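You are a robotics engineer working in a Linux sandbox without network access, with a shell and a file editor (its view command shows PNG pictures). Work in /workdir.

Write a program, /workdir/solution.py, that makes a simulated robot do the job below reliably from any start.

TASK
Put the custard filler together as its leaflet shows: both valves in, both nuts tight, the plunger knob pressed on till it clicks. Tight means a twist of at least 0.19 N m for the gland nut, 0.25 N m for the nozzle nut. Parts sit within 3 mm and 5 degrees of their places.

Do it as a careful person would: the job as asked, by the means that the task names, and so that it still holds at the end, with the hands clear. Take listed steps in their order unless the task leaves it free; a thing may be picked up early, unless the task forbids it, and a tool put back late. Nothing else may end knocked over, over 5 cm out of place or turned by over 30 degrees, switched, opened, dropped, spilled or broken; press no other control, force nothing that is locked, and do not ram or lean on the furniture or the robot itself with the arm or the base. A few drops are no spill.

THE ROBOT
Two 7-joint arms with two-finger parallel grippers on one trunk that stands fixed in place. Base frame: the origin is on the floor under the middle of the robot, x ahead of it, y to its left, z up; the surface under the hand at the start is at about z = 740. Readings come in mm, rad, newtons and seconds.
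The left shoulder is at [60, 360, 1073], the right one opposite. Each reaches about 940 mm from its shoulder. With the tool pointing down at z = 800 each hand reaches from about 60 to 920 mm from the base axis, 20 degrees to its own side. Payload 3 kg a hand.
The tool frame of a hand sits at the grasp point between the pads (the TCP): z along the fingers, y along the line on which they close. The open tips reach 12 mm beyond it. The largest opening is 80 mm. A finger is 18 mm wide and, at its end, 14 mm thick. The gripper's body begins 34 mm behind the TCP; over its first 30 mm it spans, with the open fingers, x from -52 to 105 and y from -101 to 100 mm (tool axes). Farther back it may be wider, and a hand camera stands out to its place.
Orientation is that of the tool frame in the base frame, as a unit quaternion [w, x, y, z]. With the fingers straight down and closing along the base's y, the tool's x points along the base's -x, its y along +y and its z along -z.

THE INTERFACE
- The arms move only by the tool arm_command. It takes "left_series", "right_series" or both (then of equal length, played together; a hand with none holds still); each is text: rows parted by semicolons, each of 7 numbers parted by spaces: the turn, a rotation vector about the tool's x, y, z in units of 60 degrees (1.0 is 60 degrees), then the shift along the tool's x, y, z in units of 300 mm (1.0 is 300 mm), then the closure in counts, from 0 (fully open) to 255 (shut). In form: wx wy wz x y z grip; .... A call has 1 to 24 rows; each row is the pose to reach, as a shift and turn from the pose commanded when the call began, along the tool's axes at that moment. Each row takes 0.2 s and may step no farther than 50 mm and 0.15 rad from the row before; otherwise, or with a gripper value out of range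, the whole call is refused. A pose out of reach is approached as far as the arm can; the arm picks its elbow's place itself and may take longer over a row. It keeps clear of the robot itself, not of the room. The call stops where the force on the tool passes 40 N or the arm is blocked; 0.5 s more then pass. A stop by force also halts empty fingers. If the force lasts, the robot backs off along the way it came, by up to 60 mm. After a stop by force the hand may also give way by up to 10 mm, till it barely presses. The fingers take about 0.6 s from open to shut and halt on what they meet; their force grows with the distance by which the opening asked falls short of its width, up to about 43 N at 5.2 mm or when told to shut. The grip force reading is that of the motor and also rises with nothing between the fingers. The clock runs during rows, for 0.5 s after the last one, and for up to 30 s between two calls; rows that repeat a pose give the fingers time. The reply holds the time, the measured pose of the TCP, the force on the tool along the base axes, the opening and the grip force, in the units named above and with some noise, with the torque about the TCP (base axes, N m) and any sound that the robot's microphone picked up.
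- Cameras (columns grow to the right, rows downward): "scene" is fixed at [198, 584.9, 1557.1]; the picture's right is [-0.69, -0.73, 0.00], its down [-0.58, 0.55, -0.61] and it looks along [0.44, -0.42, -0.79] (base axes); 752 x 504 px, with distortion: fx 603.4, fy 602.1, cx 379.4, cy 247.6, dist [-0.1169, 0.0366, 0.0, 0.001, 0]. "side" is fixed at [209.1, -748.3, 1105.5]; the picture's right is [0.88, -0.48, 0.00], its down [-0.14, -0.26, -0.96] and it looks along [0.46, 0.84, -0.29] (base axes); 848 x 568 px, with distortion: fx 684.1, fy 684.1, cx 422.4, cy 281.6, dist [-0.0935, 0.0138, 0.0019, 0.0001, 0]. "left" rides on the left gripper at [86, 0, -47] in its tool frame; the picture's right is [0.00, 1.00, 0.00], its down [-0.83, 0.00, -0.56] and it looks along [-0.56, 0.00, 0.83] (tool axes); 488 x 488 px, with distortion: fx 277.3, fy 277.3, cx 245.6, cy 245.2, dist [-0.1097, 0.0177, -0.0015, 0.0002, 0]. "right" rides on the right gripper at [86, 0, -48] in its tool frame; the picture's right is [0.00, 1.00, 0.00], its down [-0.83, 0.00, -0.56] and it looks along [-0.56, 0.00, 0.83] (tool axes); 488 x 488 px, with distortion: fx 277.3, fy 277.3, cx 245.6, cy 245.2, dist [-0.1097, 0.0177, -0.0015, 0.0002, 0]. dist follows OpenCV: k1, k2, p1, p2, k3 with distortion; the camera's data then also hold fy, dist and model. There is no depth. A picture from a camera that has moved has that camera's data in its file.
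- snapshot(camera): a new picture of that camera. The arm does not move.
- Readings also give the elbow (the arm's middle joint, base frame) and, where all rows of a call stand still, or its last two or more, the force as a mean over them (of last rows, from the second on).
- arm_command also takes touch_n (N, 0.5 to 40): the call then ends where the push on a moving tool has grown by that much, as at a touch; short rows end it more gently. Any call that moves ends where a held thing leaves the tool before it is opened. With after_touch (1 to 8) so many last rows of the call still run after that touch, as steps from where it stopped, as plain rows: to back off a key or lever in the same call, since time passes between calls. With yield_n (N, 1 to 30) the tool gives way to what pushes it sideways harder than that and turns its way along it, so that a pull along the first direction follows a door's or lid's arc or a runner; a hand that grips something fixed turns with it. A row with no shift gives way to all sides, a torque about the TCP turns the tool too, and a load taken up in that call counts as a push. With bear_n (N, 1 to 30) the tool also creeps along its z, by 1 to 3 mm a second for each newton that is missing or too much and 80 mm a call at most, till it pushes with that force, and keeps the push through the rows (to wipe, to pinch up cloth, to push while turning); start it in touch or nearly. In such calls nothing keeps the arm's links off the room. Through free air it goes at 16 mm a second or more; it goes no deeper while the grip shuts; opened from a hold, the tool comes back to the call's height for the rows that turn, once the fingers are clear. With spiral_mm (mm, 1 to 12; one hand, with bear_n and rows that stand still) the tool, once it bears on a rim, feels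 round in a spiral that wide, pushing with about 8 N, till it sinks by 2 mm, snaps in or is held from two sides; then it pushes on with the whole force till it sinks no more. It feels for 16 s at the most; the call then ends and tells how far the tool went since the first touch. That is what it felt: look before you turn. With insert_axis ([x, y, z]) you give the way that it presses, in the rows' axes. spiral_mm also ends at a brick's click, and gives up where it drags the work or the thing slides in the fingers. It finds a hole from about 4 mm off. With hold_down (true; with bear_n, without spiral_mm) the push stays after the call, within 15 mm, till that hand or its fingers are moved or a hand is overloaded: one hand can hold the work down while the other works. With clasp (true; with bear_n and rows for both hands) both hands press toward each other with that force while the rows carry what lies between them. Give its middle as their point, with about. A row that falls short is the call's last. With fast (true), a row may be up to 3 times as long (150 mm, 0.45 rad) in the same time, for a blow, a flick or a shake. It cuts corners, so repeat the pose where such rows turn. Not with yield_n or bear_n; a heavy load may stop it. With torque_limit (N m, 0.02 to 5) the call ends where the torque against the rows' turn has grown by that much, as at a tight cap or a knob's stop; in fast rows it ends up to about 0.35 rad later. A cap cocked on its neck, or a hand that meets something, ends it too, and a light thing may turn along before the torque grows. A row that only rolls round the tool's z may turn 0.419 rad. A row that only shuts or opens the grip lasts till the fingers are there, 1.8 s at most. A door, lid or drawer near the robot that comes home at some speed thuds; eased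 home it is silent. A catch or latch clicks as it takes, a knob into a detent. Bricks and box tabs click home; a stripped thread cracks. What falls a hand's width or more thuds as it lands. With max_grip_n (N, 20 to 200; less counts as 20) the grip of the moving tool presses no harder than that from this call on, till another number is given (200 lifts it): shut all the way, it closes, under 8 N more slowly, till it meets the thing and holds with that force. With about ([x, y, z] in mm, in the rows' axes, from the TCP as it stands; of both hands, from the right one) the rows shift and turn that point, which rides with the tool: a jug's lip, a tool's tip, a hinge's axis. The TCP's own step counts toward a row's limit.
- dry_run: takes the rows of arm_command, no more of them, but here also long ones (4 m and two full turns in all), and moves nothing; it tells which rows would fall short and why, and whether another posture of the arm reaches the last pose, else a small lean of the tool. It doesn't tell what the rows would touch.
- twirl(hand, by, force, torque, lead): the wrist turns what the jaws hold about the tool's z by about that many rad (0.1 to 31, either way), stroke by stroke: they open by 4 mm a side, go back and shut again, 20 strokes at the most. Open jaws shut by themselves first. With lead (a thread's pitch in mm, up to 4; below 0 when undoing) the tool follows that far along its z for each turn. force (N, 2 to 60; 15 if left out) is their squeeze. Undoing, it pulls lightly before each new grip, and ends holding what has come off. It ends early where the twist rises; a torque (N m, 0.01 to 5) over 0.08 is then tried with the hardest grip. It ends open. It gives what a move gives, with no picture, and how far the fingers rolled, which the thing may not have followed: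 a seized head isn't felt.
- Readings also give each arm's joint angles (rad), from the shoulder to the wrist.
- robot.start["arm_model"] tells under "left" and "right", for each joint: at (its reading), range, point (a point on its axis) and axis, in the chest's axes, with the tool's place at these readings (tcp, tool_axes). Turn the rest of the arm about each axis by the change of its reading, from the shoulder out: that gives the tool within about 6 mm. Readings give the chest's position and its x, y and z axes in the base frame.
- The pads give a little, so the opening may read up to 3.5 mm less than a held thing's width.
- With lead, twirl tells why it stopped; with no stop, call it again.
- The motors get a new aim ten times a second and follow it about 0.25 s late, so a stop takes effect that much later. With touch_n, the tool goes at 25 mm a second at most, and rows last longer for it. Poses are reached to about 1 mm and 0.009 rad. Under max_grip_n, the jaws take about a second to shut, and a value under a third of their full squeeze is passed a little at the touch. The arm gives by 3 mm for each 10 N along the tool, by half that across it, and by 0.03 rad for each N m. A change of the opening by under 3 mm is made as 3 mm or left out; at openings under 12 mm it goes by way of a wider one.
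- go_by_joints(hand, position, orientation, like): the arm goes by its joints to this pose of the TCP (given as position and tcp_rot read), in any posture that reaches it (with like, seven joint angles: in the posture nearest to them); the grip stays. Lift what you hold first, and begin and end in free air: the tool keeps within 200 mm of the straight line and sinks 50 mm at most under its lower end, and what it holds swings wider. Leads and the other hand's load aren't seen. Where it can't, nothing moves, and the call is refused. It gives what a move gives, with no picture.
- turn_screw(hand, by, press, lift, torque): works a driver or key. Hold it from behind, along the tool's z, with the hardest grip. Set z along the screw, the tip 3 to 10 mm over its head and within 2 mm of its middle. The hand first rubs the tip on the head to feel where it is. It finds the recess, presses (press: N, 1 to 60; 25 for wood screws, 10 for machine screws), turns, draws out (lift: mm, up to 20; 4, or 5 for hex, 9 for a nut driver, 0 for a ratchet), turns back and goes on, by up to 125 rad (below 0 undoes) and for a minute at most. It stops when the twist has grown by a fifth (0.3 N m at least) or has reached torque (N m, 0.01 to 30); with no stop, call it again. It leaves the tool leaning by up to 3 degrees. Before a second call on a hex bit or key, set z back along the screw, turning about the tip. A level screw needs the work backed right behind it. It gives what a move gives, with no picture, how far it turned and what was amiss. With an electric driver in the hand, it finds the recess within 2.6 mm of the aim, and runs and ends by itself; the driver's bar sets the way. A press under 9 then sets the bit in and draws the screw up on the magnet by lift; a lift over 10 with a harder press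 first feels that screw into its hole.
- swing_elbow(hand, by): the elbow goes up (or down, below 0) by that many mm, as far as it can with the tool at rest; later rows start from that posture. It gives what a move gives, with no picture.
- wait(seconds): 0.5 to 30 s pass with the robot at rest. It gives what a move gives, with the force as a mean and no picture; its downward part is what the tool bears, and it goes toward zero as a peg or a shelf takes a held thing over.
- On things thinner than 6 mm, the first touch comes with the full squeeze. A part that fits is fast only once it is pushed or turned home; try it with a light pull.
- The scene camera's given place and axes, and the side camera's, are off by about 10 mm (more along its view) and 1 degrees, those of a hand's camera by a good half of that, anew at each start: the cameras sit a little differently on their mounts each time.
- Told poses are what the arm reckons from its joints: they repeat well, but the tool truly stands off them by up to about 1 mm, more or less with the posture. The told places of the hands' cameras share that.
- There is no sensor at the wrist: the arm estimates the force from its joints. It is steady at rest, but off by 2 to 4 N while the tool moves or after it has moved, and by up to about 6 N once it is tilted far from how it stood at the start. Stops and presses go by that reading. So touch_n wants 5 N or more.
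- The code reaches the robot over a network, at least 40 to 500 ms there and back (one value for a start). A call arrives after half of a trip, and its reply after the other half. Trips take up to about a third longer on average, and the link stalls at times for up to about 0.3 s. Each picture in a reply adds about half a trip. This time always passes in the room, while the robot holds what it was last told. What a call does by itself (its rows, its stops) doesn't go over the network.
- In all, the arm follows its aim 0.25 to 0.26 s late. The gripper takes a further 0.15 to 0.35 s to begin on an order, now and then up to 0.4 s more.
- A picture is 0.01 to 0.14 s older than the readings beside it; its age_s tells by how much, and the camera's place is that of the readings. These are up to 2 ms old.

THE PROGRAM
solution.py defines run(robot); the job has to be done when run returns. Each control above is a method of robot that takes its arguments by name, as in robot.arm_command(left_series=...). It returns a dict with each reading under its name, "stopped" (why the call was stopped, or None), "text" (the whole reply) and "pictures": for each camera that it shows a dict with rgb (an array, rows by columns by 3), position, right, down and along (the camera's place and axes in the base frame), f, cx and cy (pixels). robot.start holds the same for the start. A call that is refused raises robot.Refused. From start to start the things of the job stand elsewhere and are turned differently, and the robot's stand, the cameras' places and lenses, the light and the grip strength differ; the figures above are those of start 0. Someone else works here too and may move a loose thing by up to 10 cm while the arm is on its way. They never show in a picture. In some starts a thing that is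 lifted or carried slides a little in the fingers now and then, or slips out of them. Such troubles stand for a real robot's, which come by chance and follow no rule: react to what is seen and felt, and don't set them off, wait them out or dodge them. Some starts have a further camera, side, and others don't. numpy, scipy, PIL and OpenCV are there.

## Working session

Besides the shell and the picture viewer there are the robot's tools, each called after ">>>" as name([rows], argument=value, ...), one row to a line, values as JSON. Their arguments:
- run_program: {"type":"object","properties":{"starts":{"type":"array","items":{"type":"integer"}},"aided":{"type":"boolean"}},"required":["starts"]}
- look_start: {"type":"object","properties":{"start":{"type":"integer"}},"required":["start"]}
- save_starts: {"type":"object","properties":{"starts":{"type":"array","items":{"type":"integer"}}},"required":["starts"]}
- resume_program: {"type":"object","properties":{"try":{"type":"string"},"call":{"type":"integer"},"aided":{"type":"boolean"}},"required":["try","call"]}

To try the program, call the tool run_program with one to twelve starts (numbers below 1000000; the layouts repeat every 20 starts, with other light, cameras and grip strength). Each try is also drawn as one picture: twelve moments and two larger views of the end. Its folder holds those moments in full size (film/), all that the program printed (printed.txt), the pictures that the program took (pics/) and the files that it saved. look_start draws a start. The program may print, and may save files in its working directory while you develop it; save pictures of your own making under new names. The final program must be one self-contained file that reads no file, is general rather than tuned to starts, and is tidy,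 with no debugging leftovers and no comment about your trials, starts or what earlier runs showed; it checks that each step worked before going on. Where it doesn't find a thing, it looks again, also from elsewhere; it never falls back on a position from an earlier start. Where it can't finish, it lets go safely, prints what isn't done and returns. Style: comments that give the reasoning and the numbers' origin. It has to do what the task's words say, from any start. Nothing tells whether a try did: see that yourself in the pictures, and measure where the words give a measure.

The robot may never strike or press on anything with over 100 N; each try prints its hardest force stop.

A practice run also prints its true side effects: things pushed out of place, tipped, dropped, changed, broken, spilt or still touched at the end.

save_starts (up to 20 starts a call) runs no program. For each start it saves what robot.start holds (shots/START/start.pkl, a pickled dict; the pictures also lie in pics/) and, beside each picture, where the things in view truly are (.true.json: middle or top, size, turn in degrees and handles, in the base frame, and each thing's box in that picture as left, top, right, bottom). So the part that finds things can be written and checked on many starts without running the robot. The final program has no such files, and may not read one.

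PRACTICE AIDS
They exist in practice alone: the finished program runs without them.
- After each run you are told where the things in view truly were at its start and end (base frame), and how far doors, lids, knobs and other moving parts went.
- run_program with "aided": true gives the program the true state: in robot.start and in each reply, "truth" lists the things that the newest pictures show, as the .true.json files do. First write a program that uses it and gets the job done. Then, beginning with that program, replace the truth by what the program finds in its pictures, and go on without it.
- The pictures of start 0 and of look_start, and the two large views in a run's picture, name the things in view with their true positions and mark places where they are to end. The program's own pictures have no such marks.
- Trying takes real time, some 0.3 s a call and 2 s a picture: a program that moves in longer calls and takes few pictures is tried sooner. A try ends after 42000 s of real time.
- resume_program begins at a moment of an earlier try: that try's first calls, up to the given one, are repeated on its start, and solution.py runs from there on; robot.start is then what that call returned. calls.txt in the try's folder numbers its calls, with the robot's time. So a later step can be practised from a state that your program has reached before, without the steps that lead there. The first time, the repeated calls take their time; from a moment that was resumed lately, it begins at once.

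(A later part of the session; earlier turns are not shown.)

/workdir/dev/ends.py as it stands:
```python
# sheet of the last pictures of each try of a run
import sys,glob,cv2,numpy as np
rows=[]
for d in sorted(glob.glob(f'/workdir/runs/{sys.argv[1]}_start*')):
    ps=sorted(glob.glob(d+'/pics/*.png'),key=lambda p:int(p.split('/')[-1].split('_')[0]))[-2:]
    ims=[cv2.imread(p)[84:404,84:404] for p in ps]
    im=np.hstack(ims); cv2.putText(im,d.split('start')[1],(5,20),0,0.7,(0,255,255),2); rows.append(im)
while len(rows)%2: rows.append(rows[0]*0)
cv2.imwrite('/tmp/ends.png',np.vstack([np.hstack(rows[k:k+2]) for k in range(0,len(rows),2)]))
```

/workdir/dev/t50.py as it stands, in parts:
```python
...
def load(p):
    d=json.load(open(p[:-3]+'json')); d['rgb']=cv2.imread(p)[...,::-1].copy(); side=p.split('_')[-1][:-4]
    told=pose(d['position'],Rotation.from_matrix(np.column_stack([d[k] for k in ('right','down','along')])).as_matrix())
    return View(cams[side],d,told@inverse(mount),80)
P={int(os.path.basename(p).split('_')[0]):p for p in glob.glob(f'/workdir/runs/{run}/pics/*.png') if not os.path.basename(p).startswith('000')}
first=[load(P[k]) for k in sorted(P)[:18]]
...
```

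View /tmp/ends.png

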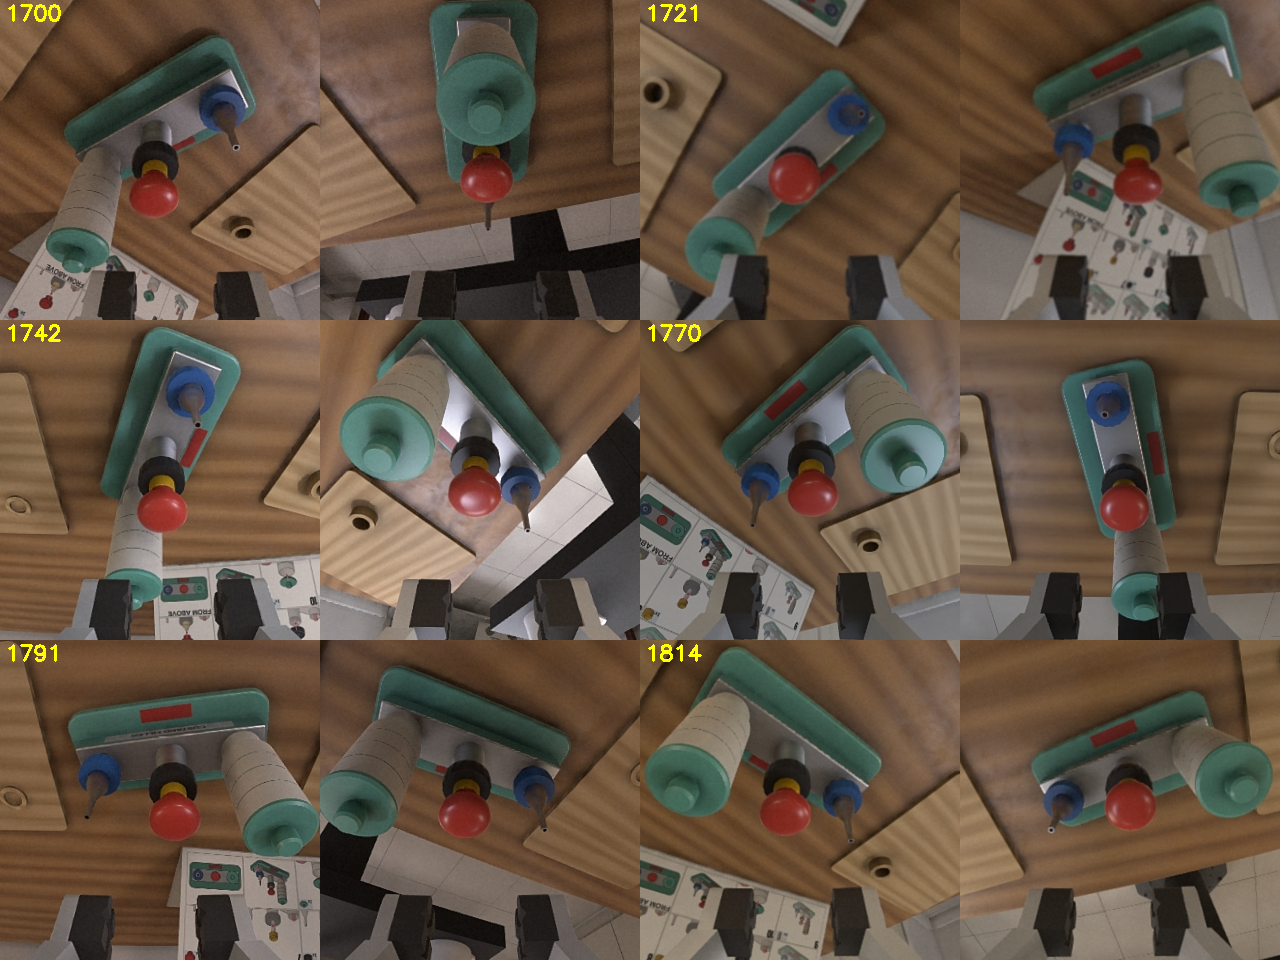

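>>> run_program(starts=[1823,1844,1865,1886,1907,1932])

```text
start 1823: the program ran to its end; ended at 1428 s after 853 calls; force stops 0; side effects: none; picture: runs/055_start1823/film.png
truly, at the start (base frame, mm): filler pump base middle [697.0, -43.0, 796.0], turned -170.0 degrees; poppet valve middle [539.0, -153.0, 757.0], turned 81.0 degrees; poppet valve middle [667.0, -389.0, 767.0], turned 152.0 degrees; pump plunger middle [532.0, 200.0, 790.0], turned -112.0 degrees; dose collar middle [536.0, -244.0, 747.0], turned -37.0 degrees; filling nozzle middle [725.0, -413.0, 789.0], turned -129.0 degrees; custard hopper middle [687.0, 242.0, 816.0], turned -54.0 degrees; hopper lid middle [676.0, 113.0, 764.0], turned 106.0 degrees; gland nut middle [771.0, 314.0, 758.0], turned 101.0 degrees; plunger knob middle [786.0, -491.0, 766.0], turned 169.0 degrees; nozzle nut middle [710.0, -496.0, 758.0], turned -149.0 degrees; hopper board middle [718.0, 199.0, 755.0], turned -86.0 degrees; nozzle board middle [705.0, -431.0, 747.0], turned -86.0 degrees
truly, at the end (base frame, mm): filler pump base middle [696.0, -42.0, 796.0], turned -170.0 degrees; poppet valve middle [777.0, -29.0, 805.0], turned 72.0 degrees; poppet valve middle [615.0, -56.0, 805.0], turned 163.0 degrees; pump plunger middle [696.0, -42.0, 838.0], turned -144.0 degrees; dose collar middle [696.0, -42.0, 866.0], turned -23.0 degrees; filling nozzle middle [615.0, -56.0, 843.0], turned -99.0 degrees; custard hopper middle [778.0, -29.0, 856.0], turned -74.0 degrees; hopper lid middle [778.0, -29.0, 929.0], turned 97.0 degrees; gland nut middle [696.0, -42.0, 850.0], turned 60.0 degrees; plunger knob middle [696.0, -42.0, 890.0], turned -146.0 degrees; nozzle nut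 middle [615.0, -56.0, 809.0], turned 61.0 degrees; nozzle board middle [705.0, -431.0, 747.0], turned -86.0 degrees
The custard filler is put together.

start 1844: the program ran to its end; ended at 2136 s after 1089 calls; force stops 0; side effects: none; picture: runs/055_start1844/film.png
truly, at the start (base frame, mm): filler pump base middle [604.0, 16.0, 796.0], turned -94.0 degrees; poppet valve middle [493.0, 51.0, 757.0], turned 37.0 degrees; poppet valve middle [537.0, -254.0, 767.0], turned -155.0 degrees; pump plunger middle [434.0, 295.0, 790.0], turned -9.0 degrees; dose collar middle [622.0, -450.0, 757.0], turned -5.0 degrees; filling nozzle middle [618.0, -256.0, 789.0], turned -48.0 degrees; custard hopper middle [629.0, 371.0, 816.0], turned -69.0 degrees; hopper lid middle [504.0, 426.0, 764.0], turned 76.0 degrees; gland nut middle [601.0, 459.0, 758.0], turned -90.0 degrees; plunger knob middle [649.0, -353.0, 766.0], turned -98.0 degrees; nozzle nut middle [565.0, -324.0, 758.0], turned 20.0 degrees; nozzle board middle [579.0, -313.0, 747.0], turned -98.0 degrees; hopper board middle [636.0, 346.0, 755.0], turned -80.0 degrees; filler leaflet middle [973.0, 185.0, 873.0], turned -106.0 degrees
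truly, at the end (base frame, mm): filler pump base middle [604.0, 16.0, 796.0], turned -94.0 degrees; poppet valve middle [611.0, 98.0, 805.0], turned 51.0 degrees; poppet valve middle [598.0, -66.0, 805.0], turned -136.0 degrees; pump plunger middle [604.0, 16.0, 838.0], turned 41.0 degrees; dose collar middle [605.0, 16.0, 866.0], turned 39.0 degrees; filling nozzle middle [598.0, -66.0, 843.0], turned -33.0 degrees; custard hopper middle [611.0, 97.0, 856.0], turned -122.0 degrees; hopper lid middle [611.0, 96.0, 929.0], turned 41.0 degrees; gland nut middle [604.0, 16.0, 850.0], turned -64.0 degrees; plunger knob middle [604.0, 16.0, 890.0], turned -63.0 degrees; nozzle nut middle [598.0, -66.0, 809.0], turned -23.0 degrees; checked napkin middle [725.0, -594.0, 758.0], its own corners [[762.0, -561.0, 741.0], [821.0, -652.0, 741.0], [737.0, -691.0, 741.0], [595.0, -485.0, 741.0]], 28% lying open; nozzle board middle [579.0, -313.0, 747.0], turned -98.0 degrees; hopper board middle [636.0, 346.0, 755.0], turned -80.0 degrees
Trying again: the valve does not sit in its place.
Trying again: the plunger slipped out of the fingers.
Trying again: the plunger slipped out of the fingers.
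Trying again: the plunger slipped out of the fingers.
Trying again: the plunger is not held as planned.
Trying again: the plunger does not go in.
Trying again: the plunger does not go in.
Trying again: the plunger does not go in.
Trying again: the plunger does not go in.
Trying again: the plunger does not go in.
Trying again: the plunger does not go in.
The custard filler is put together.

start 1865: the program ran to its end; ended at 1476 s after 808 calls; force stops 0; side effects: none; picture: runs/055_start1865/film.png
truly, at the start (base frame, mm): filler pump base middle [547.0, -20.0, 796.0], turned 60.0 degrees; poppet valve middle [489.0, 199.0, 767.0], turned -113.0 degrees; poppet valve middle [489.0, -295.0, 767.0], turned -169.0 degrees; pump plunger middle [713.0, -98.0, 790.0], turned -7.0 degrees; dose collar middle [485.0, -224.0, 757.0], turned -94.0 degrees; filling nozzle middle [580.0, -264.0, 789.0], turned -77.0 degrees; custard hopper middle [623.0, 297.0, 816.0], turned -95.0 degrees; hopper lid middle [404.0, 302.0, 756.0], turned -83.0 degrees; gland nut middle [560.0, 491.0, 748.0], turned 180.0 degrees; plunger knob middle [610.0, -399.0, 766.0], turned 117.0 degrees; nozzle nut middle [501.0, -366.0, 758.0], turned 99.0 degrees; hopper board middle [575.0, 322.0, 755.0], turned -96.0 degrees; nozzle board middle [527.0, -347.0, 747.0], turned -77.0 degrees; filler leaflet middle [863.0, 225.0, 873.0], turned -85.0 degrees
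truly, at the end (base frame, mm): filler pump base middle [547.0, -20.0, 796.0], turned 59.0 degrees; poppet valve middle [589.0, 51.0, 805.0], turned -129.0 degrees; poppet valve middle [505.0, -90.0, 805.0], turned -152.0 degrees; pump plunger middle [547.0, -19.0, 838.0], turned 11.0 degrees; dose collar middle [547.0, -19.0, 866.0], turned -77.0 degrees; filling nozzle middle [588.0, 51.0, 843.0], turned -42.0 degrees; custard hopper middle [505.0, -90.0, 856.0], turned -160.0 degrees; hopper lid middle [505.0, -91.0, 929.0], turned -48.0 degrees; gland nut middle [547.0, -20.0, 850.0], turned 69.0 degrees; plunger knob middle [547.0, -19.0, 890.0], turned 159.0 degrees; nozzle nut middle [589.0, 51.0, 809.0], turned 73.0 degrees; nozzle board middle [527.0, -347.0, 747.0], turned -77.0 degrees; checked napkin middle [675.0, -644.0, 758.0], its own corners [[712.0, -611.0, 741.0], [771.0, -702.0, 741.0], [687.0, -741.0, 741.0], [545.0, -535.0, 741.0]], 28% lying open; hopper board middle [575.0, 322.0, 755.0], turned -96.0 degrees
Trying again: the lid is not held as planned.
The custard filler is put together.

start 1886: the program ran to its end; ended at 1938 s after 941 calls; force stops 0; side effects: none; picture: runs/055_start1886/film.png
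truly, at the start (base frame, mm): filler pump base middle [672.0, 106.0, 796.0], turned 7.0 degrees; poppet valve middle [616.0, 229.0, 757.0], turned -9.0 degrees; poppet valve middle [537.0, -169.0, 767.0], turned -88.0 degrees; pump plunger middle [576.0, 306.0, 800.0], turned -75.0 degrees; dose collar middle [684.0, -121.0, 757.0], turned 78.0 degrees; filling nozzle middle [601.0, -169.0, 789.0], turned 60.0 degrees; custard hopper middle [643.0, 466.0, 816.0], turned -141.0 degrees; hopper lid middle [506.0, 492.0, 764.0], turned -127.0 degrees; gland nut middle [462.0, 242.0, 755.0], turned -26.0 degrees; plunger knob middle [656.0, -289.0, 766.0], turned -155.0 degrees; nozzle nut middle [580.0, -253.0, 758.0], turned 13.0 degrees; nozzle board middle [599.0, -237.0, 747.0], turned -88.0 degrees; hopper board middle [581.0, 392.0, 755.0], turned -86.0 degrees
truly, at the end (base frame, mm): filler pump base middle [671.0, 109.0, 796.0], turned 8.0 degrees; poppet valve middle [752.0, 121.0, 805.0], turned 19.0 degrees; poppet valve middle [590.0, 97.0, 805.0], turned -64.0 degrees; pump plunger middle [671.0, 109.0, 838.0], turned -98.0 degrees; dose collar middle [671.0, 109.0, 866.0], turned 79.0 degrees; filling nozzle middle [752.0, 120.0, 843.0], turned 89.0 degrees; custard hopper middle [590.0, 97.0, 856.0], turned 175.0 degrees; hopper lid middle [590.0, 97.0, 929.0], turned -176.0 degrees; gland nut middle [671.0, 109.0, 850.0], turned -42.0 degrees; plunger knob middle [671.0, 109.0, 890.0], turned -130.0 degrees; nozzle nut middle [752.0, 121.0, 809.0], turned -63.0 degrees; hopper board middle [581.0, 392.0, 755.0], turned -86.0 degrees; checked napkin middle [725.0, -544.0, 758.0], its own corners [[762.0, -511.0, 741.0], [821.0, -602.0, 741.0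], [737.0, -641.0, 741.0], [595.0, -435.0, 741.0]], 28% lying open
Trying again: the valve is not where it was.
The custard filler is put together.

start 1907: the program ran to its end; ended at 1479 s after 863 calls; force stops 0; side effects: none; picture: runs/055_start1907/film.png
truly, at the start (base frame, mm): filler pump base middle [614.0, -96.0, 796.0], turned 76.0 degrees; poppet valve middle [808.0, 313.0, 767.0], turned -177.0 degrees; poppet valve middle [618.0, -391.0, 767.0], turned -84.0 degrees; pump plunger middle [475.0, 54.0, 790.0], turned 164.0 degrees; dose collar middle [573.0, -280.0, 753.0], turned -79.0 degrees; filling nozzle middle [725.0, -360.0, 789.0], turned -90.0 degrees; custard hopper middle [715.0, 214.0, 816.0], turned -72.0 degrees; hopper lid middle [560.0, 177.0, 764.0], turned 36.0 degrees; gland nut middle [786.0, -18.0, 748.0], turned -175.0 degrees; plunger knob middle [730.0, -460.0, 766.0], turned -90.0 degrees; nozzle nut middle [662.0, -497.0, 758.0], turned 75.0 degrees; nozzle board middle [655.0, -430.0, 747.0], turned -90.0 degrees; hopper board middle [682.0, 221.0, 755.0], turned -82.0 degrees
truly, at the end (base frame, mm): filler pump base middle [613.0, -96.0, 796.0], turned 76.0 degrees; poppet valve middle [633.0, -17.0, 805.0], turned 138.0 degrees; poppet valve middle [594.0, -175.0, 805.0], turned -65.0 degrees; pump plunger middle [614.0, -96.0, 838.0], turned 144.0 degrees; dose collar middle [613.0, -96.0, 866.0], turned -95.0 degrees; filling nozzle middle [633.0, -17.0, 843.0], turned -51.0 degrees; custard hopper middle [594.0, -176.0, 856.0], turned -113.0 degrees; hopper lid middle [594.0, -175.0, 929.0], turned -1.0 degrees; gland nut middle [613.0, -96.0, 850.0], turned 143.0 degrees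; plunger knob middle [614.0, -96.0, 890.0], turned -50.0 degrees; nozzle nut middle [633.0, -16.0, 809.0], turned -138.0 degrees; nozzle board middle [655.0, -430.0, 747.0], turned -90.0 degrees
Trying again: the collar is not held as planned.
The custard filler is put together.

start 1932: the program ran to its end; ended at 1697 s after 1028 calls; force stops 0; side effects: none; picture: runs/055_start1932/film.png
truly, at the start (base frame, mm): filler pump base middle [793.0, -19.0, 796.0], turned -96.0 degrees; poppet valve middle [884.0, 181.0, 767.0], turned 97.0 degrees; poppet valve middle [695.0, -260.0, 767.0], turned -90.0 degrees; pump plunger middle [627.0, 489.0, 749.0], turned 4.0 degrees; dose collar middle [577.0, -177.0, 747.0], turned -90.0 degrees; filling nozzle middle [697.0, -303.0, 789.0], turned -89.0 degrees; custard hopper middle [732.0, 310.0, 816.0], turned 69.0 degrees; hopper lid middle [601.0, 133.0, 762.0], turned -1.0 degrees; gland nut middle [589.0, 270.0, 758.0], turned -113.0 degrees; plunger knob middle [821.0, -340.0, 766.0], turned -100.0 degrees; nozzle nut middle [724.0, -418.0, 758.0], turned 57.0 degrees; nozzle board middle [755.0, -330.0, 747.0], turned -90.0 degrees; hopper board middle [724.0, 288.0, 755.0], turned -79.0 degrees
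truly, at the end (base frame, mm): filler pump base middle [793.0, -19.0, 796.0], turned -96.0 degrees; poppet valve middle [784.0, -101.0, 805.0], turned -158.0 degrees; pump plunger middle [793.0, -19.0, 838.0], turned -95.0 degrees; dose collar middle [793.0, -19.0, 866.0], turned -76.0 degrees; filling nozzle middle [785.0, -101.0, 843.0], turned -74.0 degrees; custard hopper middle [801.0, 62.0, 856.0], turned 26.0 degrees; hopper lid middle [801.0, 62.0, 929.0], turned 152.0 degrees; gland nut middle [793.0, -19.0, 850.0], turned -164.0 degrees; plunger knob middle [793.0, -19.0, 890.0], turned -70.0 degrees; nozzle nut middle [784.0, -101.0, 809.0], turned 15.0 degrees
Trying again: the plunger is not held as planned.
The custard filler is put together.
```

```bash
cd /workdir && export OPENBLAS_NUM_THREADS=1; python dev/ends.py 055; cat > dev/t52.py <<'EOF'
# crops round a place from the saved pictures of a try: t52.py RUN x y z halfsize first last out [maxdist]
import sys,glob,os,json,cv2,numpy as np
run=sys.argv[1]; P=np.array(sys.argv[2:5],float); half=float(sys.argv[5]); a,b=map(int,sys.argv[6:8]); far=float(sys.argv[9]) if len(sys.argv)>9 else 330; ims=[]
for p in sorted(glob.glob(f'/workdir/runs/{run}/pics/*.png'),key=lambda p:int(os.path.basename(p).split('_')[0])):
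    n=int(os.path.basename(p).split('_')[0])
    if not a<=n<=b: continue
    d=json.load(open(p[:-3]+'json')); q=np.array([d[k] for k in ('right','down','along')])@(P-d['position'])
    if q[2]<20 or np.linalg.norm(q)>far: continue
    xy=q[:2]/q[2]; r=xy@xy; uv=xy*(1+d['dist'][0]*r+d['dist'][1]*r*r)*d['f']+(d['cx'],d['cy'])
    if (uv<15).any() or (uv>473).any(): continue
    k=125/(half*d['f']/q[2]); im=cv2.warpAffine(cv2.imread(p),np.array([[-k,0,125+k*uv[0]],[0,-k,125+k*uv[1]]]),(250,250),flags=cv2.INTER_CUBIC)
    cv2.putText(im,str(n),(3,18),0,0.6,(0,255,255),2); ims.append(im)
ims=ims[-24:]; ims+=[np.zeros((250,250,3),np.uint8)]*(-len(ims)%6)
cv2.imwrite(sys.argv[8],np.vstack([np.hstack(ims[i:i+6]) for i in range(0,len(ims),6)]))
EOF
python dev/t52.py 055_start1932 801 62 815 50 100 2000 /tmp/a.png; ls runs/055_start1844/pics/*.png | xargs -n1 basename | sort -n | sed 's/.png//; s/_left/l/; s/_right/r/' | tr '\n' ' '
```

```text
000l 000r 000_scene 000_side 010l 014l 017l 021l 027l 033l 044r 048r 054r 057r 063r 069r 076r 082r 088r 099l 105l 111l 117l 123l 127l 132l 136l 147l 149l 185l 205l 208l 213l 219l 238l 243l 246l 255r 260r 270r 272r 290r 308r 311r 317r 324r 326r 336r 339r 353r 356r 362r 368r 372r 382r 384r 401r 438r 477r 518r 521r 526r 533r 535r 553l 558l 564l 572r 575r 592l 599l 602l 608l 611l 624l 631l 634l 638l 642l 657l 661l 664l 679l 683l 698l 701l 715l 718l 733l 736l 752l 755l 768l 771l 795l 800l 805l 811l 814l 825l 827l 841l 865l 889l 918l 921l 927l 938r 942r 952r 954r 968r 971r 977r 983r 986r 996r 998r 1013r 1029r 1033r 1038r 1049l 1052l 1061l 1064l 1079l 1082l 1088l 1094l 1097l 1107l 1109l 1125l 1128l 1134l 1139l 1143l 1148l 
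```

View /tmp/a.png

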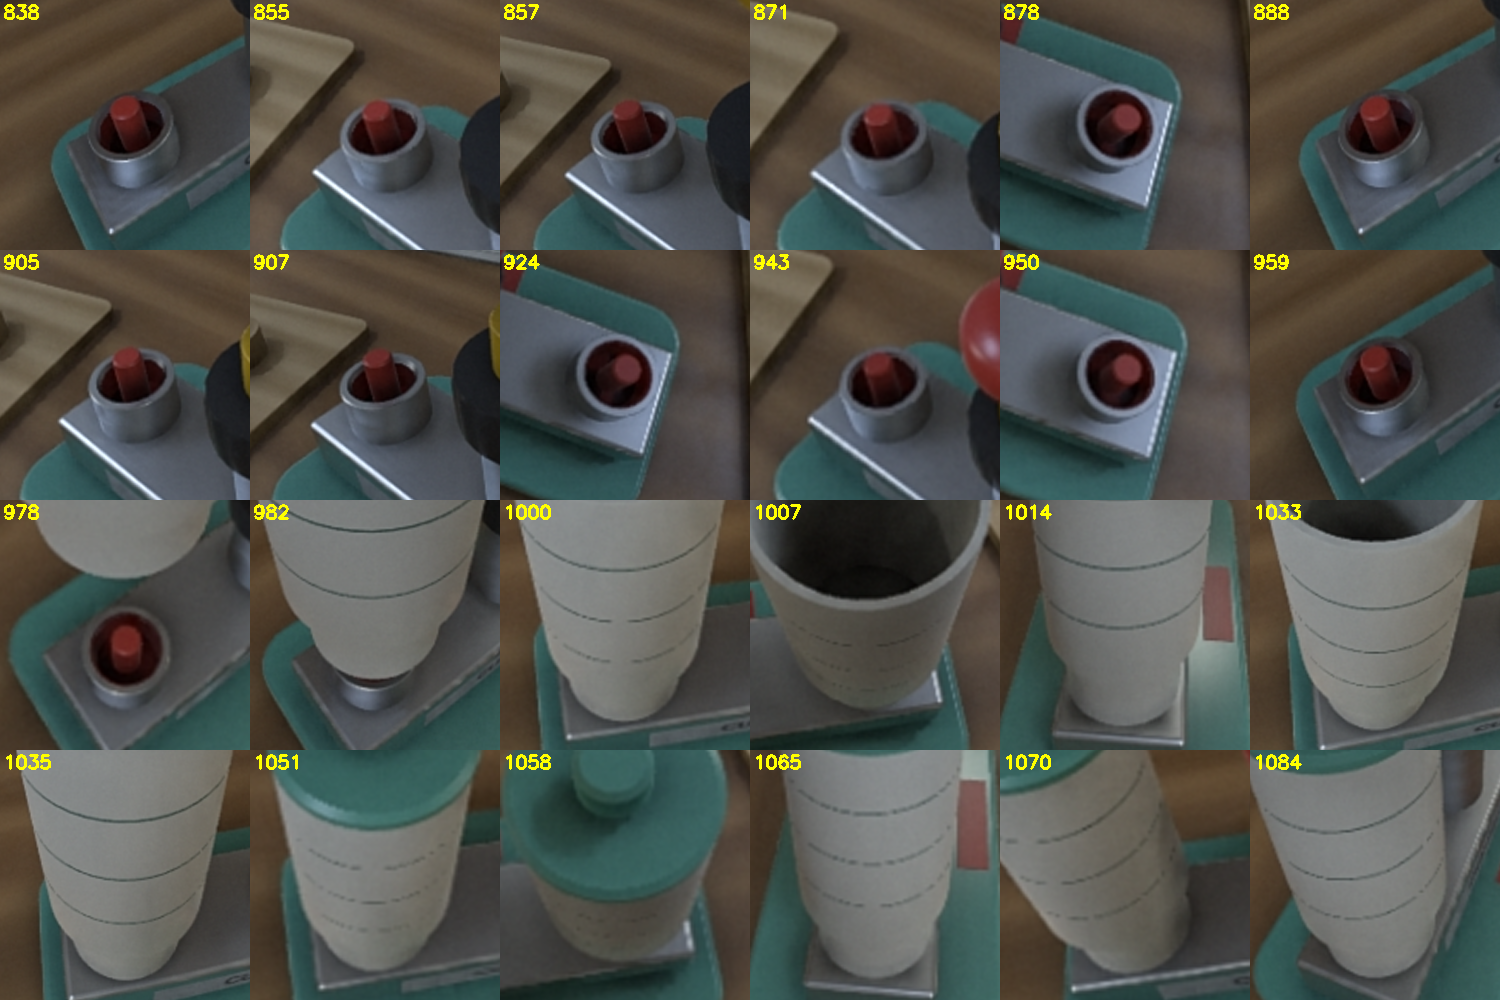

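View /tmp/ends.png

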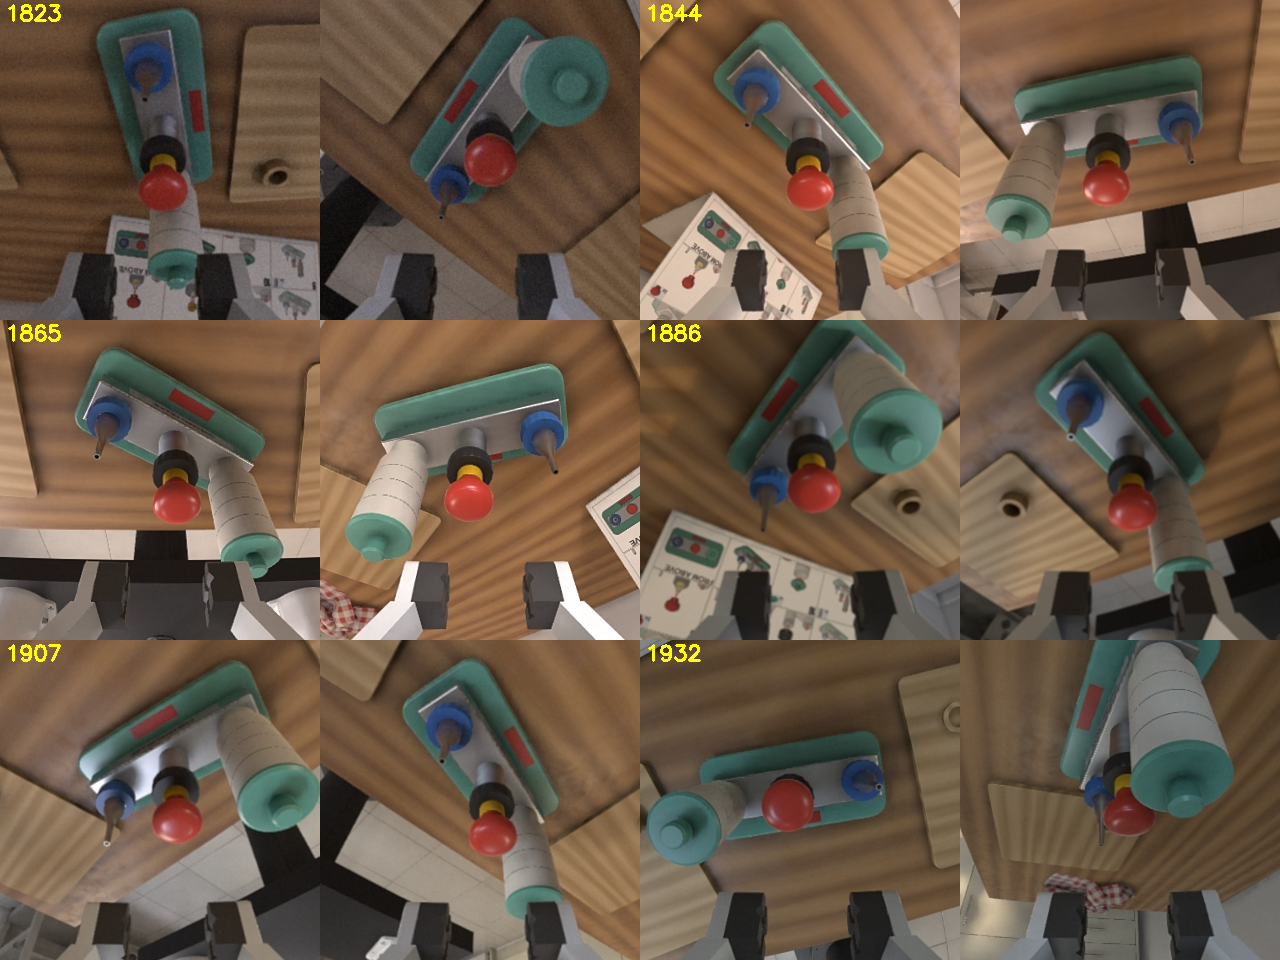

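```bash
cd /workdir && export OPENBLAS_NUM_THREADS=1; python dev/t50.py 055_start1932 -82 943 950 959 978; python dev/t52.py 055_start1844 604 16 885 75 650 806 /tmp/a.png
```

```text
tilt 0.5 [-0.2  0.4] off [ 0.1  -0.24  0.61] match 0.58
tilt 0.4 [-0.2  0.3] off [ 0.09 -0.25  0.64] match 0.58
tilt 0.4 [-0.2  0.4] off [ 0.1  -0.25  0.62] match 0.58
tilt 0.4 [-0.2  0.4] off [ 0.11 -0.26  0.64] match 0.58
tilt 0.4 [-0.2  0.4] off [ 0.1  -0.26  0.62] match 0.58
```

View /tmp/a.png

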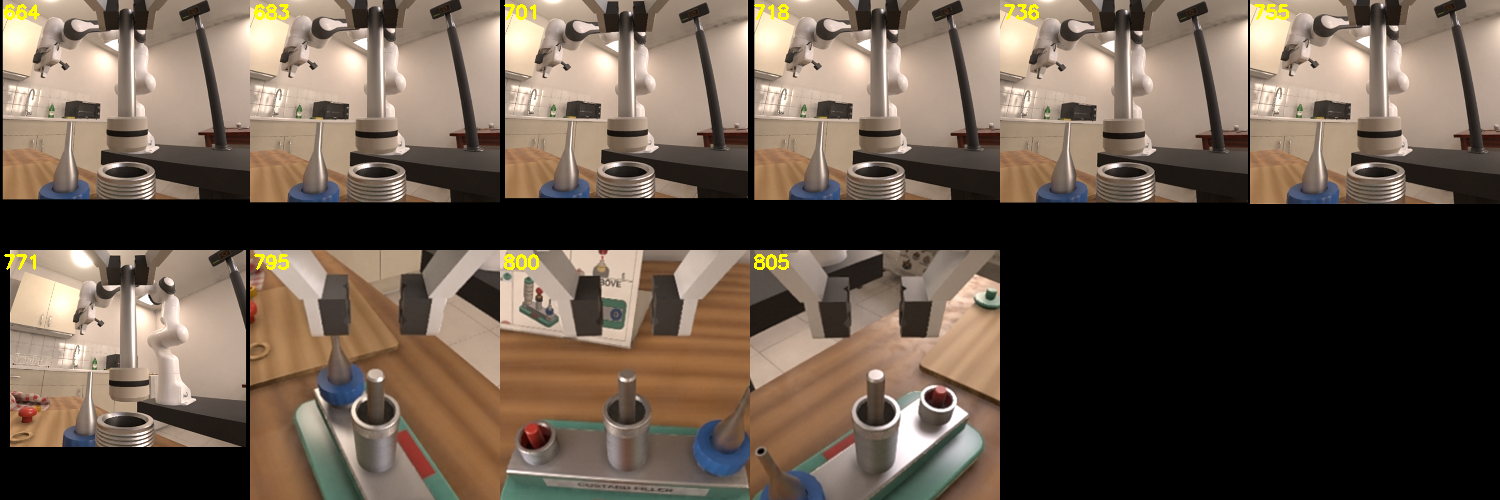

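>>> run_program(starts=[1948,1969,1993,2015])

```text
start 1948: the program ran to its end; ended at 1618 s after 903 calls; force stops 0; side effects: none; picture: runs/056_start1948/film.png
truly, at the start (base frame, mm): filler pump base middle [684.0, -23.0, 796.0], turned 148.0 degrees; poppet valve middle [483.0, 10.0, 757.0], turned -35.0 degrees; poppet valve middle [606.0, -264.0, 767.0], turned -83.0 degrees; pump plunger middle [587.0, 460.0, 790.0], turned 104.0 degrees; dose collar middle [569.0, -325.0, 757.0], turned 38.0 degrees; filling nozzle middle [710.0, -284.0, 789.0], turned 176.0 degrees; custard hopper middle [705.0, 339.0, 816.0], turned 87.0 degrees; hopper lid middle [625.0, 142.0, 764.0], turned 98.0 degrees; gland nut middle [544.0, 212.0, 758.0], turned -79.0 degrees; plunger knob middle [638.0, -350.0, 766.0], turned -178.0 degrees; nozzle nut middle [674.0, -412.0, 758.0], turned -83.0 degrees; hopper board middle [655.0, 276.0, 755.0], turned -86.0 degrees; nozzle board middle [674.0, -326.0, 747.0], turned -83.0 degrees; filler leaflet middle [1012.0, 170.0, 873.0], turned -101.0 degrees
truly, at the end (base frame, mm): filler pump base middle [681.0, -24.0, 796.0], turned 149.0 degrees; poppet valve middle [611.0, 19.0, 805.0], turned -35.0 degrees; poppet valve middle [751.0, -66.0, 805.0], turned -78.0 degrees; pump plunger middle [681.0, -24.0, 838.0], turned 52.0 degrees; dose collar middle [681.0, -24.0, 866.0], turned 75.0 degrees; filling nozzle middle [611.0, 18.0, 843.0], turned -167.0 degrees; custard hopper middle [751.0, -66.0, 856.0], turned 50.0 degrees; hopper lid middle [752.0, -66.0, 929.0], turned 81.0 degrees; gland nut middle [681.0, -24.0, 850.0], turned -95.0 degrees; plunger knob middle [681.0, -24.0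, 890.0], turned -141.0 degrees; nozzle nut middle [611.0, 19.0, 809.0], turned 54.0 degrees; nozzle board middle [674.0, -326.0, 747.0], turned -83.0 degrees; checked napkin middle [775.0, -644.0, 758.0], its own corners [[812.0, -611.0, 741.0], [871.0, -702.0, 741.0], [787.0, -741.0, 741.0], [645.0, -535.0, 741.0]], 28% lying open
Trying again: the valve is not where it was.
Trying again: the valve does not sit in its place.
The custard filler is put together.

start 1969: the program ran to its end; ended at 2963 s after 1699 calls; force stops 0; side effects: none; picture: runs/056_start1969/film.png
truly, at the start (base frame, mm): filler pump base middle [763.0, 87.0, 796.0], turned -16.0 degrees; poppet valve middle [820.0, 243.0, 757.0], turned -41.0 degrees; poppet valve middle [659.0, -191.0, 767.0], turned 90.0 degrees; pump plunger middle [755.0, 179.0, 761.0], turned 5.0 degrees; dose collar middle [606.0, -214.0, 757.0], turned 9.0 degrees; filling nozzle middle [769.0, -173.0, 789.0], turned -95.0 degrees; custard hopper middle [736.0, 455.0, 816.0], turned -69.0 degrees; hopper lid middle [590.0, 474.0, 764.0], turned -132.0 degrees; gland nut middle [558.0, 98.0, 748.0], turned -155.0 degrees; plunger knob middle [742.0, -239.0, 766.0], turned -20.0 degrees; nozzle nut middle [662.0, -292.0, 758.0], turned -171.0 degrees; nozzle board middle [692.0, -237.0, 747.0], turned -95.0 degrees; hopper board middle [691.0, 379.0, 755.0], turned -78.0 degrees; checked napkin middle [825.0, -544.0, 758.0], its own corners [[862.0, -511.0, 741.0], [921.0, -602.0, 741.0], [837.0, -641.0, 741.0], [695.0, -435.0, 741.0]], 28% lying open
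truly, at the end (base frame, mm): filler pump base middle [767.0, 90.0, 796.0], turned -15.0 degrees; poppet valve middle [846.0, 69.0, 805.0], turned 83.0 degrees; pump plunger middle [767.0, 90.0, 838.0], turned -59.0 degrees; dose collar middle [767.0, 90.0, 866.0], turned 16.0 degrees; filling nozzle middle [846.0, 69.0, 843.0], turned -112.0 degrees; custard hopper middle [688.0, 110.0, 856.0], turned -85.0 degrees; hopper lid middle [688.0, 110.0, 929.0], turned -169.0 degrees; gland nut middle [767.0, 90.0, 850.0], turned -158.0 degrees; plunger knob middle [767.0, 90.0, 890.0], turned 2.0 degrees; nozzle nut middle [846.0, 69.0, 809.0], turned 117.0 degrees; hopper board middle [691.0, 379.0, 755.0], turned -78.0 degrees
Trying again: the valve does not sit in its place.
Trying again: the nozzle nut is not where it was.
Trying again: the plunger has shifted.
The custard filler is put together.

start 1993: the program ran to its end; ended at 1531 s after 887 calls; force stops 0; side effects: none; picture: runs/056_start1993/film.png
truly, at the start (base frame, mm): filler pump base middle [714.0, 52.0, 796.0], turned -94.0 degrees; poppet valve middle [480.0, 341.0, 757.0], turned 145.0 degrees; poppet valve middle [655.0, -215.0, 767.0], turned 127.0 degrees; pump plunger middle [517.0, 29.0, 790.0], turned 177.0 degrees; dose collar middle [818.0, -142.0, 747.0], turned 171.0 degrees; filling nozzle middle [630.0, -268.0, 789.0], turned -3.0 degrees; custard hopper middle [718.0, 367.0, 816.0], turned -19.0 degrees; hopper lid middle [576.0, 477.0, 764.0], turned -13.0 degrees; gland nut middle [503.0, 154.0, 748.0], turned 134.0 degrees; plunger knob middle [730.0, -310.0, 766.0], turned -90.0 degrees; nozzle nut middle [645.0, -365.0, 758.0], turned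 -90.0 degrees; nozzle board middle [655.0, -280.0, 747.0], turned -90.0 degrees; hopper board middle [672.0, 359.0, 755.0], turned -84.0 degrees
truly, at the end (base frame, mm): filler pump base middle [714.0, 51.0, 796.0], turned -94.0 degrees; poppet valve middle [720.0, 133.0, 805.0], turned 126.0 degrees; poppet valve middle [707.0, -30.0, 805.0], turned 127.0 degrees; pump plunger middle [714.0, 52.0, 838.0], turned -170.0 degrees; dose collar middle [714.0, 51.0, 866.0], turned -162.0 degrees; filling nozzle middle [707.0, -30.0, 843.0], turned 11.0 degrees; custard hopper middle [721.0, 133.0, 856.0], turned -71.0 degrees; hopper lid middle [720.0, 133.0, 929.0], turned -54.0 degrees; gland nut middle [714.0, 51.0, 850.0], turned 132.0 degrees; plunger knob middle [714.0, 52.0, 890.0], turned -66.0 degrees; nozzle nut middle [707.0, -31.0, 809.0], turned -159.0 degrees; hopper board middle [672.0, 359.0, 755.0], turned -84.0 degrees; checked napkin middle [775.0, -594.0, 758.0], its own corners [[812.0, -561.0, 741.0], [871.0, -652.0, 741.0], [787.0, -691.0, 741.0], [645.0, -485.0, 741.0]], 28% lying open
The custard filler is put together.

start 2015: the program ran to its end; ended at 1869 s after 941 calls; force stops 1, the hardest at 40 N; side effects: none; picture: runs/056_start2015/film.png
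truly, at the start (base frame, mm): filler pump base middle [660.0, 25.0, 796.0], turned -18.0 degrees; poppet valve middle [750.0, 150.0, 767.0], turned 175.0 degrees; poppet valve middle [688.0, -316.0, 767.0], turned -8.0 degrees; pump plunger middle [751.0, -126.0, 790.0], turned -88.0 degrees; dose collar middle [701.0, -169.0, 752.0], turned -2.0 degrees; filling nozzle middle [725.0, -260.0, 789.0], turned -90.0 degrees; custard hopper middle [699.0, 308.0, 816.0], turned -93.0 degrees; hopper lid middle [670.0, 413.0, 764.0], turned -40.0 degrees; gland nut middle [483.0, 325.0, 755.0], turned -63.0 degrees; plunger knob middle [693.0, -398.0, 766.0], turned -122.0 degrees; nozzle nut middle [635.0, -324.0, 758.0], turned 90.0 degrees; hopper board middle [633.0, 281.0, 755.0], turned -93.0 degrees; nozzle board middle [655.0, -330.0, 747.0], turned -90.0 degrees; filler leaflet middle [958.0, 222.0, 873.0], turned -100.0 degrees
truly, at the end (base frame, mm): filler pump base middle [660.0, 24.0, 796.0], turned -19.0 degrees; poppet valve middle [583.0, 50.0, 805.0], turned 170.0 degrees; poppet valve middle [738.0, -2.0, 805.0], turned 5.0 degrees; pump plunger middle [660.0, 25.0, 838.0], turned -95.0 degrees; dose collar middle [660.0, 25.0, 866.0], turned 76.0 degrees; filling nozzle middle [738.0, -1.0, 843.0], turned -74.0 degrees; custard hopper middle [583.0, 50.0, 856.0], turned -112.0 degrees; hopper lid middle [583.0, 50.0, 929.0], turned -78.0 degrees; gland nut middle [660.0, 24.0, 850.0], turned -137.0 degrees; plunger knob middle [660.0, 25.0, 890.0], turned -80.0 degrees; nozzle nut middle [738.0, -2.0, 809.0], turned 13.0 degrees; nozzle board middle [655.0, -330.0, 747.0], turned -90.0 degrees; hopper board middle [633.0, 281.0, 755.0],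 turned -93.0 degrees
Trying again: the nozzle nut slipped out of the fingers.
The custard filler is put together.
```

>>> run_program(starts=[2036,2057,2078,2099])

```text
start 2036: the program ran to its end; ended at 2085 s after 1256 calls; force stops 0; side effects: none; picture: runs/057_start2036/film.png
truly, at the start (base frame, mm): filler pump base middle [695.0, -6.0, 796.0], turned 165.0 degrees; poppet valve middle [674.0, 217.0, 767.0], turned -54.0 degrees; poppet valve middle [721.0, -320.0, 767.0], turned 75.0 degrees; pump plunger middle [563.0, 100.0, 750.0], turned -166.0 degrees; dose collar middle [583.0, -250.0, 747.0], turned -177.0 degrees; filling nozzle middle [795.0, -299.0, 789.0], turned -158.0 degrees; custard hopper middle [780.0, 320.0, 816.0], turned -98.0 degrees; hopper lid middle [664.0, 430.0, 764.0], turned 118.0 degrees; gland nut middle [769.0, 431.0, 758.0], turned 95.0 degrees; plunger knob middle [814.0, -384.0, 766.0], turned -142.0 degrees; nozzle nut middle [745.0, -415.0, 758.0], turned -90.0 degrees; nozzle board middle [755.0, -330.0, 747.0], turned -90.0 degrees; hopper board middle [712.0, 300.0, 755.0], turned -98.0 degrees
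truly, at the end (base frame, mm): filler pump base middle [694.0, -6.0, 796.0], turned 165.0 degrees; poppet valve middle [615.0, 15.0, 805.0], turned 39.0 degrees; poppet valve middle [773.0, -27.0, 805.0], turned -71.0 degrees; pump plunger middle [694.0, -6.0, 838.0], turned 89.0 degrees; dose collar middle [694.0, -7.0, 866.0], turned -165.0 degrees; filling nozzle middle [614.0, 15.0, 843.0], turned -16.0 degrees; custard hopper middle [773.0, -28.0, 856.0], turned -139.0 degrees; hopper lid middle [773.0, -28.0, 929.0], turned 92.0 degrees; gland nut middle [694.0, -6.0, 850.0], turned 119.0 degrees; plunger knob middle [694.0, -6.0, 890.0], turned 146.0 degrees; nozzle nut middle [615.0, 15.0, 809.0], turned -71.0 degrees
Trying again: the valve slipped out of the fingers.
Trying again: the valve is not held as planned.
Trying again: the valve does not go in.
Trying again: the valve is not held as planned.
Trying again: the valve slipped out of the fingers.
Trying again: no grasp takes the valve to its place.
Trying again: no grasp takes the valve to its place.
Trying again: the nozzle slipped out of the fingers.
Trying again: the plunger slipped out of the fingers.
Trying again: the plunger is not held as planned.
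The custard filler is put together.

start 2057: the program ran to its end; ended at 1414 s after 867 calls; force stops 0; side effects: none; picture: runs/057_start2057/film.png
truly, at the start (base frame, mm): filler pump base middle [658.0, -22.0, 796.0], turned -91.0 degrees; poppet valve middle [550.0, -29.0, 757.0], turned 64.0 degrees; poppet valve middle [624.0, -267.0, 767.0], turned 37.0 degrees; pump plunger middle [557.0, 187.0, 800.0], turned -131.0 degrees; dose collar middle [752.0, -207.0, 757.0], turned -26.0 degrees; filling nozzle middle [590.0, -329.0, 789.0], turned 63.0 degrees; custard hopper middle [661.0, 324.0, 816.0], turned -88.0 degrees; hopper lid middle [474.0, 211.0, 764.0], turned 156.0 degrees; gland nut middle [491.0, 340.0, 758.0], turned -167.0 degrees; plunger knob middle [707.0, -329.0, 766.0], turned 60.0 degrees; nozzle nut middle [645.0, -415.0, 758.0], turned -90.0 degrees; hopper board middle [597.0, 291.0, 755.0], turned -88.0 degrees; nozzle board middle [655.0, -330.0, 747.0], turned -90.0 degrees; filler leaflet middle [960.0, 170.0, 873.0], turned -104.0 degrees
truly, at the end (base frame, mm): filler pump base middle [657.0, -23.0, 796.0], turned -92.0 degrees; poppet valve middle [660.0, 59.0, 805.0], turned 70.0 degrees; poppet valve middle [655.0, -104.0, 805.0], turned 31.0 degrees; pump plunger middle [657.0, -23.0, 838.0], turned -152.0 degrees; dose collar middle [657.0, -23.0, 866.0], turned -13.0 degrees; filling nozzle middle [655.0, -104.0, 843.0], turned 82.0 degrees; custard hopper middle [659.0, 59.0, 856.0], turned -129.0 degrees; hopper lid middle [660.0, 60.0, 929.0], turned 126.0 degrees; gland nut middle [657.0, -23.0, 850.0], turned 167.0 degrees; plunger knob middle [657.0, -23.0, 890.0], turned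 72.0 degrees; nozzle nut middle [655.0, -105.0, 809.0], turned -141.0 degrees; nozzle board middle [655.0, -330.0, 747.0], turned -90.0 degrees; hopper board middle [597.0, 291.0, 755.0], turned -88.0 degrees; checked napkin middle [775.0, -644.0, 758.0], its own corners [[812.0, -611.0, 741.0], [871.0, -702.0, 741.0], [787.0, -741.0, 741.0], [645.0, -535.0, 741.0]], 28% lying open
Trying again: the valve does not sit in its place.
The custard filler is put together.

start 2078: the program ran to its end; ended at 1567 s after 940 calls; force stops 0; side effects: none; picture: runs/057_start2078/film.png
truly, at the start (base frame, mm): filler pump base middle [769.0, -79.0, 796.0], turned -101.0 degrees; poppet valve middle [693.0, 112.0, 767.0], turned 84.0 degrees; poppet valve middle [726.0, -344.0, 767.0], turned 158.0 degrees; pump plunger middle [640.0, 29.0, 790.0], turned -81.0 degrees; dose collar middle [588.0, -244.0, 747.0], turned -174.0 degrees; filling nozzle middle [794.0, -328.0, 789.0], turned 126.0 degrees; custard hopper middle [720.0, 203.0, 816.0], turned 31.0 degrees; hopper lid middle [562.0, 231.0, 760.0], turned -61.0 degrees; gland nut middle [565.0, 119.0, 755.0], turned 1.0 degrees; plunger knob middle [766.0, -402.0, 766.0], turned -102.0 degrees; nozzle nut middle [717.0, -474.0, 758.0], turned -66.0 degrees; nozzle board middle [755.0, -380.0, 747.0], turned -90.0 degrees; hopper board middle [720.0, 217.0, 755.0], turned -92.0 degrees
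truly, at the end (base frame, mm): filler pump base middle [769.0, -79.0, 796.0], turned -101.0 degrees; poppet valve middle [786.0, 1.0, 805.0], turned 26.0 degrees; poppet valve middle [754.0, -160.0, 805.0], turned -168.0 degrees; pump plunger middle [769.0, -79.0, 838.0], turned -95.0 degrees; dose collar middle [769.0, -79.0, 866.0], turned -170.0 degrees; filling nozzle middle [754.0, -159.0, 843.0], turned 148.0 degrees; custard hopper middle [785.0, 2.0, 856.0], turned -8.0 degrees; hopper lid middle [785.0, 1.0, 929.0], turned 91.0 degrees; gland nut middle [769.0, -79.0, 850.0], turned 29.0 degrees; plunger knob middle [769.0, -79.0, 890.0], turned -76.0 degrees; nozzle nut middle [754.0, -160.0, 809.0], turned -75.0 degrees
Trying again: the collar is not where it was.
The custard filler is put together.

start 2099: the program ran to its end; ended at 1424 s after 825 calls; force stops 1, the hardest at 40 N; side effects: none; picture: runs/057_start2099/film.png
truly, at the start (base frame, mm): filler pump base middle [575.0, -20.0, 796.0], turned -90.0 degrees; poppet valve middle [603.0, 163.0, 767.0], turned -24.0 degrees; poppet valve middle [573.0, -303.0, 767.0], turned 142.0 degrees; pump plunger middle [671.0, 221.0, 800.0], turned -79.0 degrees; dose collar middle [436.0, -406.0, 757.0], turned 67.0 degrees; filling nozzle middle [518.0, -265.0, 789.0], turned -125.0 degrees; custard hopper middle [593.0, 289.0, 816.0], turned 61.0 degrees; hopper lid middle [458.0, 56.0, 754.0], turned 53.0 degrees; gland nut middle [485.0, 186.0, 758.0], turned -121.0 degrees; plunger knob middle [603.0, -410.0, 766.0], turned 91.0 degrees; nozzle nut middle [526.0, -415.0, 758.0], turned -171.0 degrees; nozzle board middle [551.0, -332.0, 747.0], turned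 -92.0 degrees; hopper board middle [564.0, 302.0, 755.0], turned -107.0 degrees; checked napkin middle [675.0, -644.0, 758.0], its own corners [[712.0, -611.0, 741.0], [771.0, -702.0, 741.0], [687.0, -741.0, 741.0], [545.0, -535.0, 741.0]], 28% lying open; filler leaflet middle [883.0, 208.0, 873.0], turned -86.0 degrees
truly, at the end (base frame, mm): filler pump base middle [575.0, -20.0, 796.0], turned -90.0 degrees; poppet valve middle [575.0, 62.0, 805.0], turned -56.0 degrees; poppet valve middle [576.0, -102.0, 805.0], turned 155.0 degrees; pump plunger middle [576.0, -20.0, 838.0], turned -114.0 degrees; dose collar middle [576.0, -19.0, 866.0], turned 109.0 degrees; filling nozzle middle [576.0, -102.0, 843.0], turned -110.0 degrees; custard hopper middle [575.0, 61.0, 856.0], turned 17.0 degrees; hopper lid middle [576.0, 62.0, 929.0], turned 54.0 degrees; gland nut middle [575.0, -20.0, 850.0], turned -130.0 degrees; plunger knob middle [576.0, -20.0, 890.0], turned 140.0 degrees; nozzle nut middle [575.0, -102.0, 809.0], turned 172.0 degrees; checked napkin middle [675.0, -644.0, 758.0], its own corners [[712.0, -611.0, 741.0], [771.0, -702.0, 741.0], [687.0, -741.0, 741.0], [545.0, -535.0, 741.0]], 28% lying open; nozzle board middle [551.0, -332.0, 747.0], turned -92.0 degrees; hopper board middle [564.0, 302.0, 755.0], turned -107.0 degrees
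The custard filler is put together.
```

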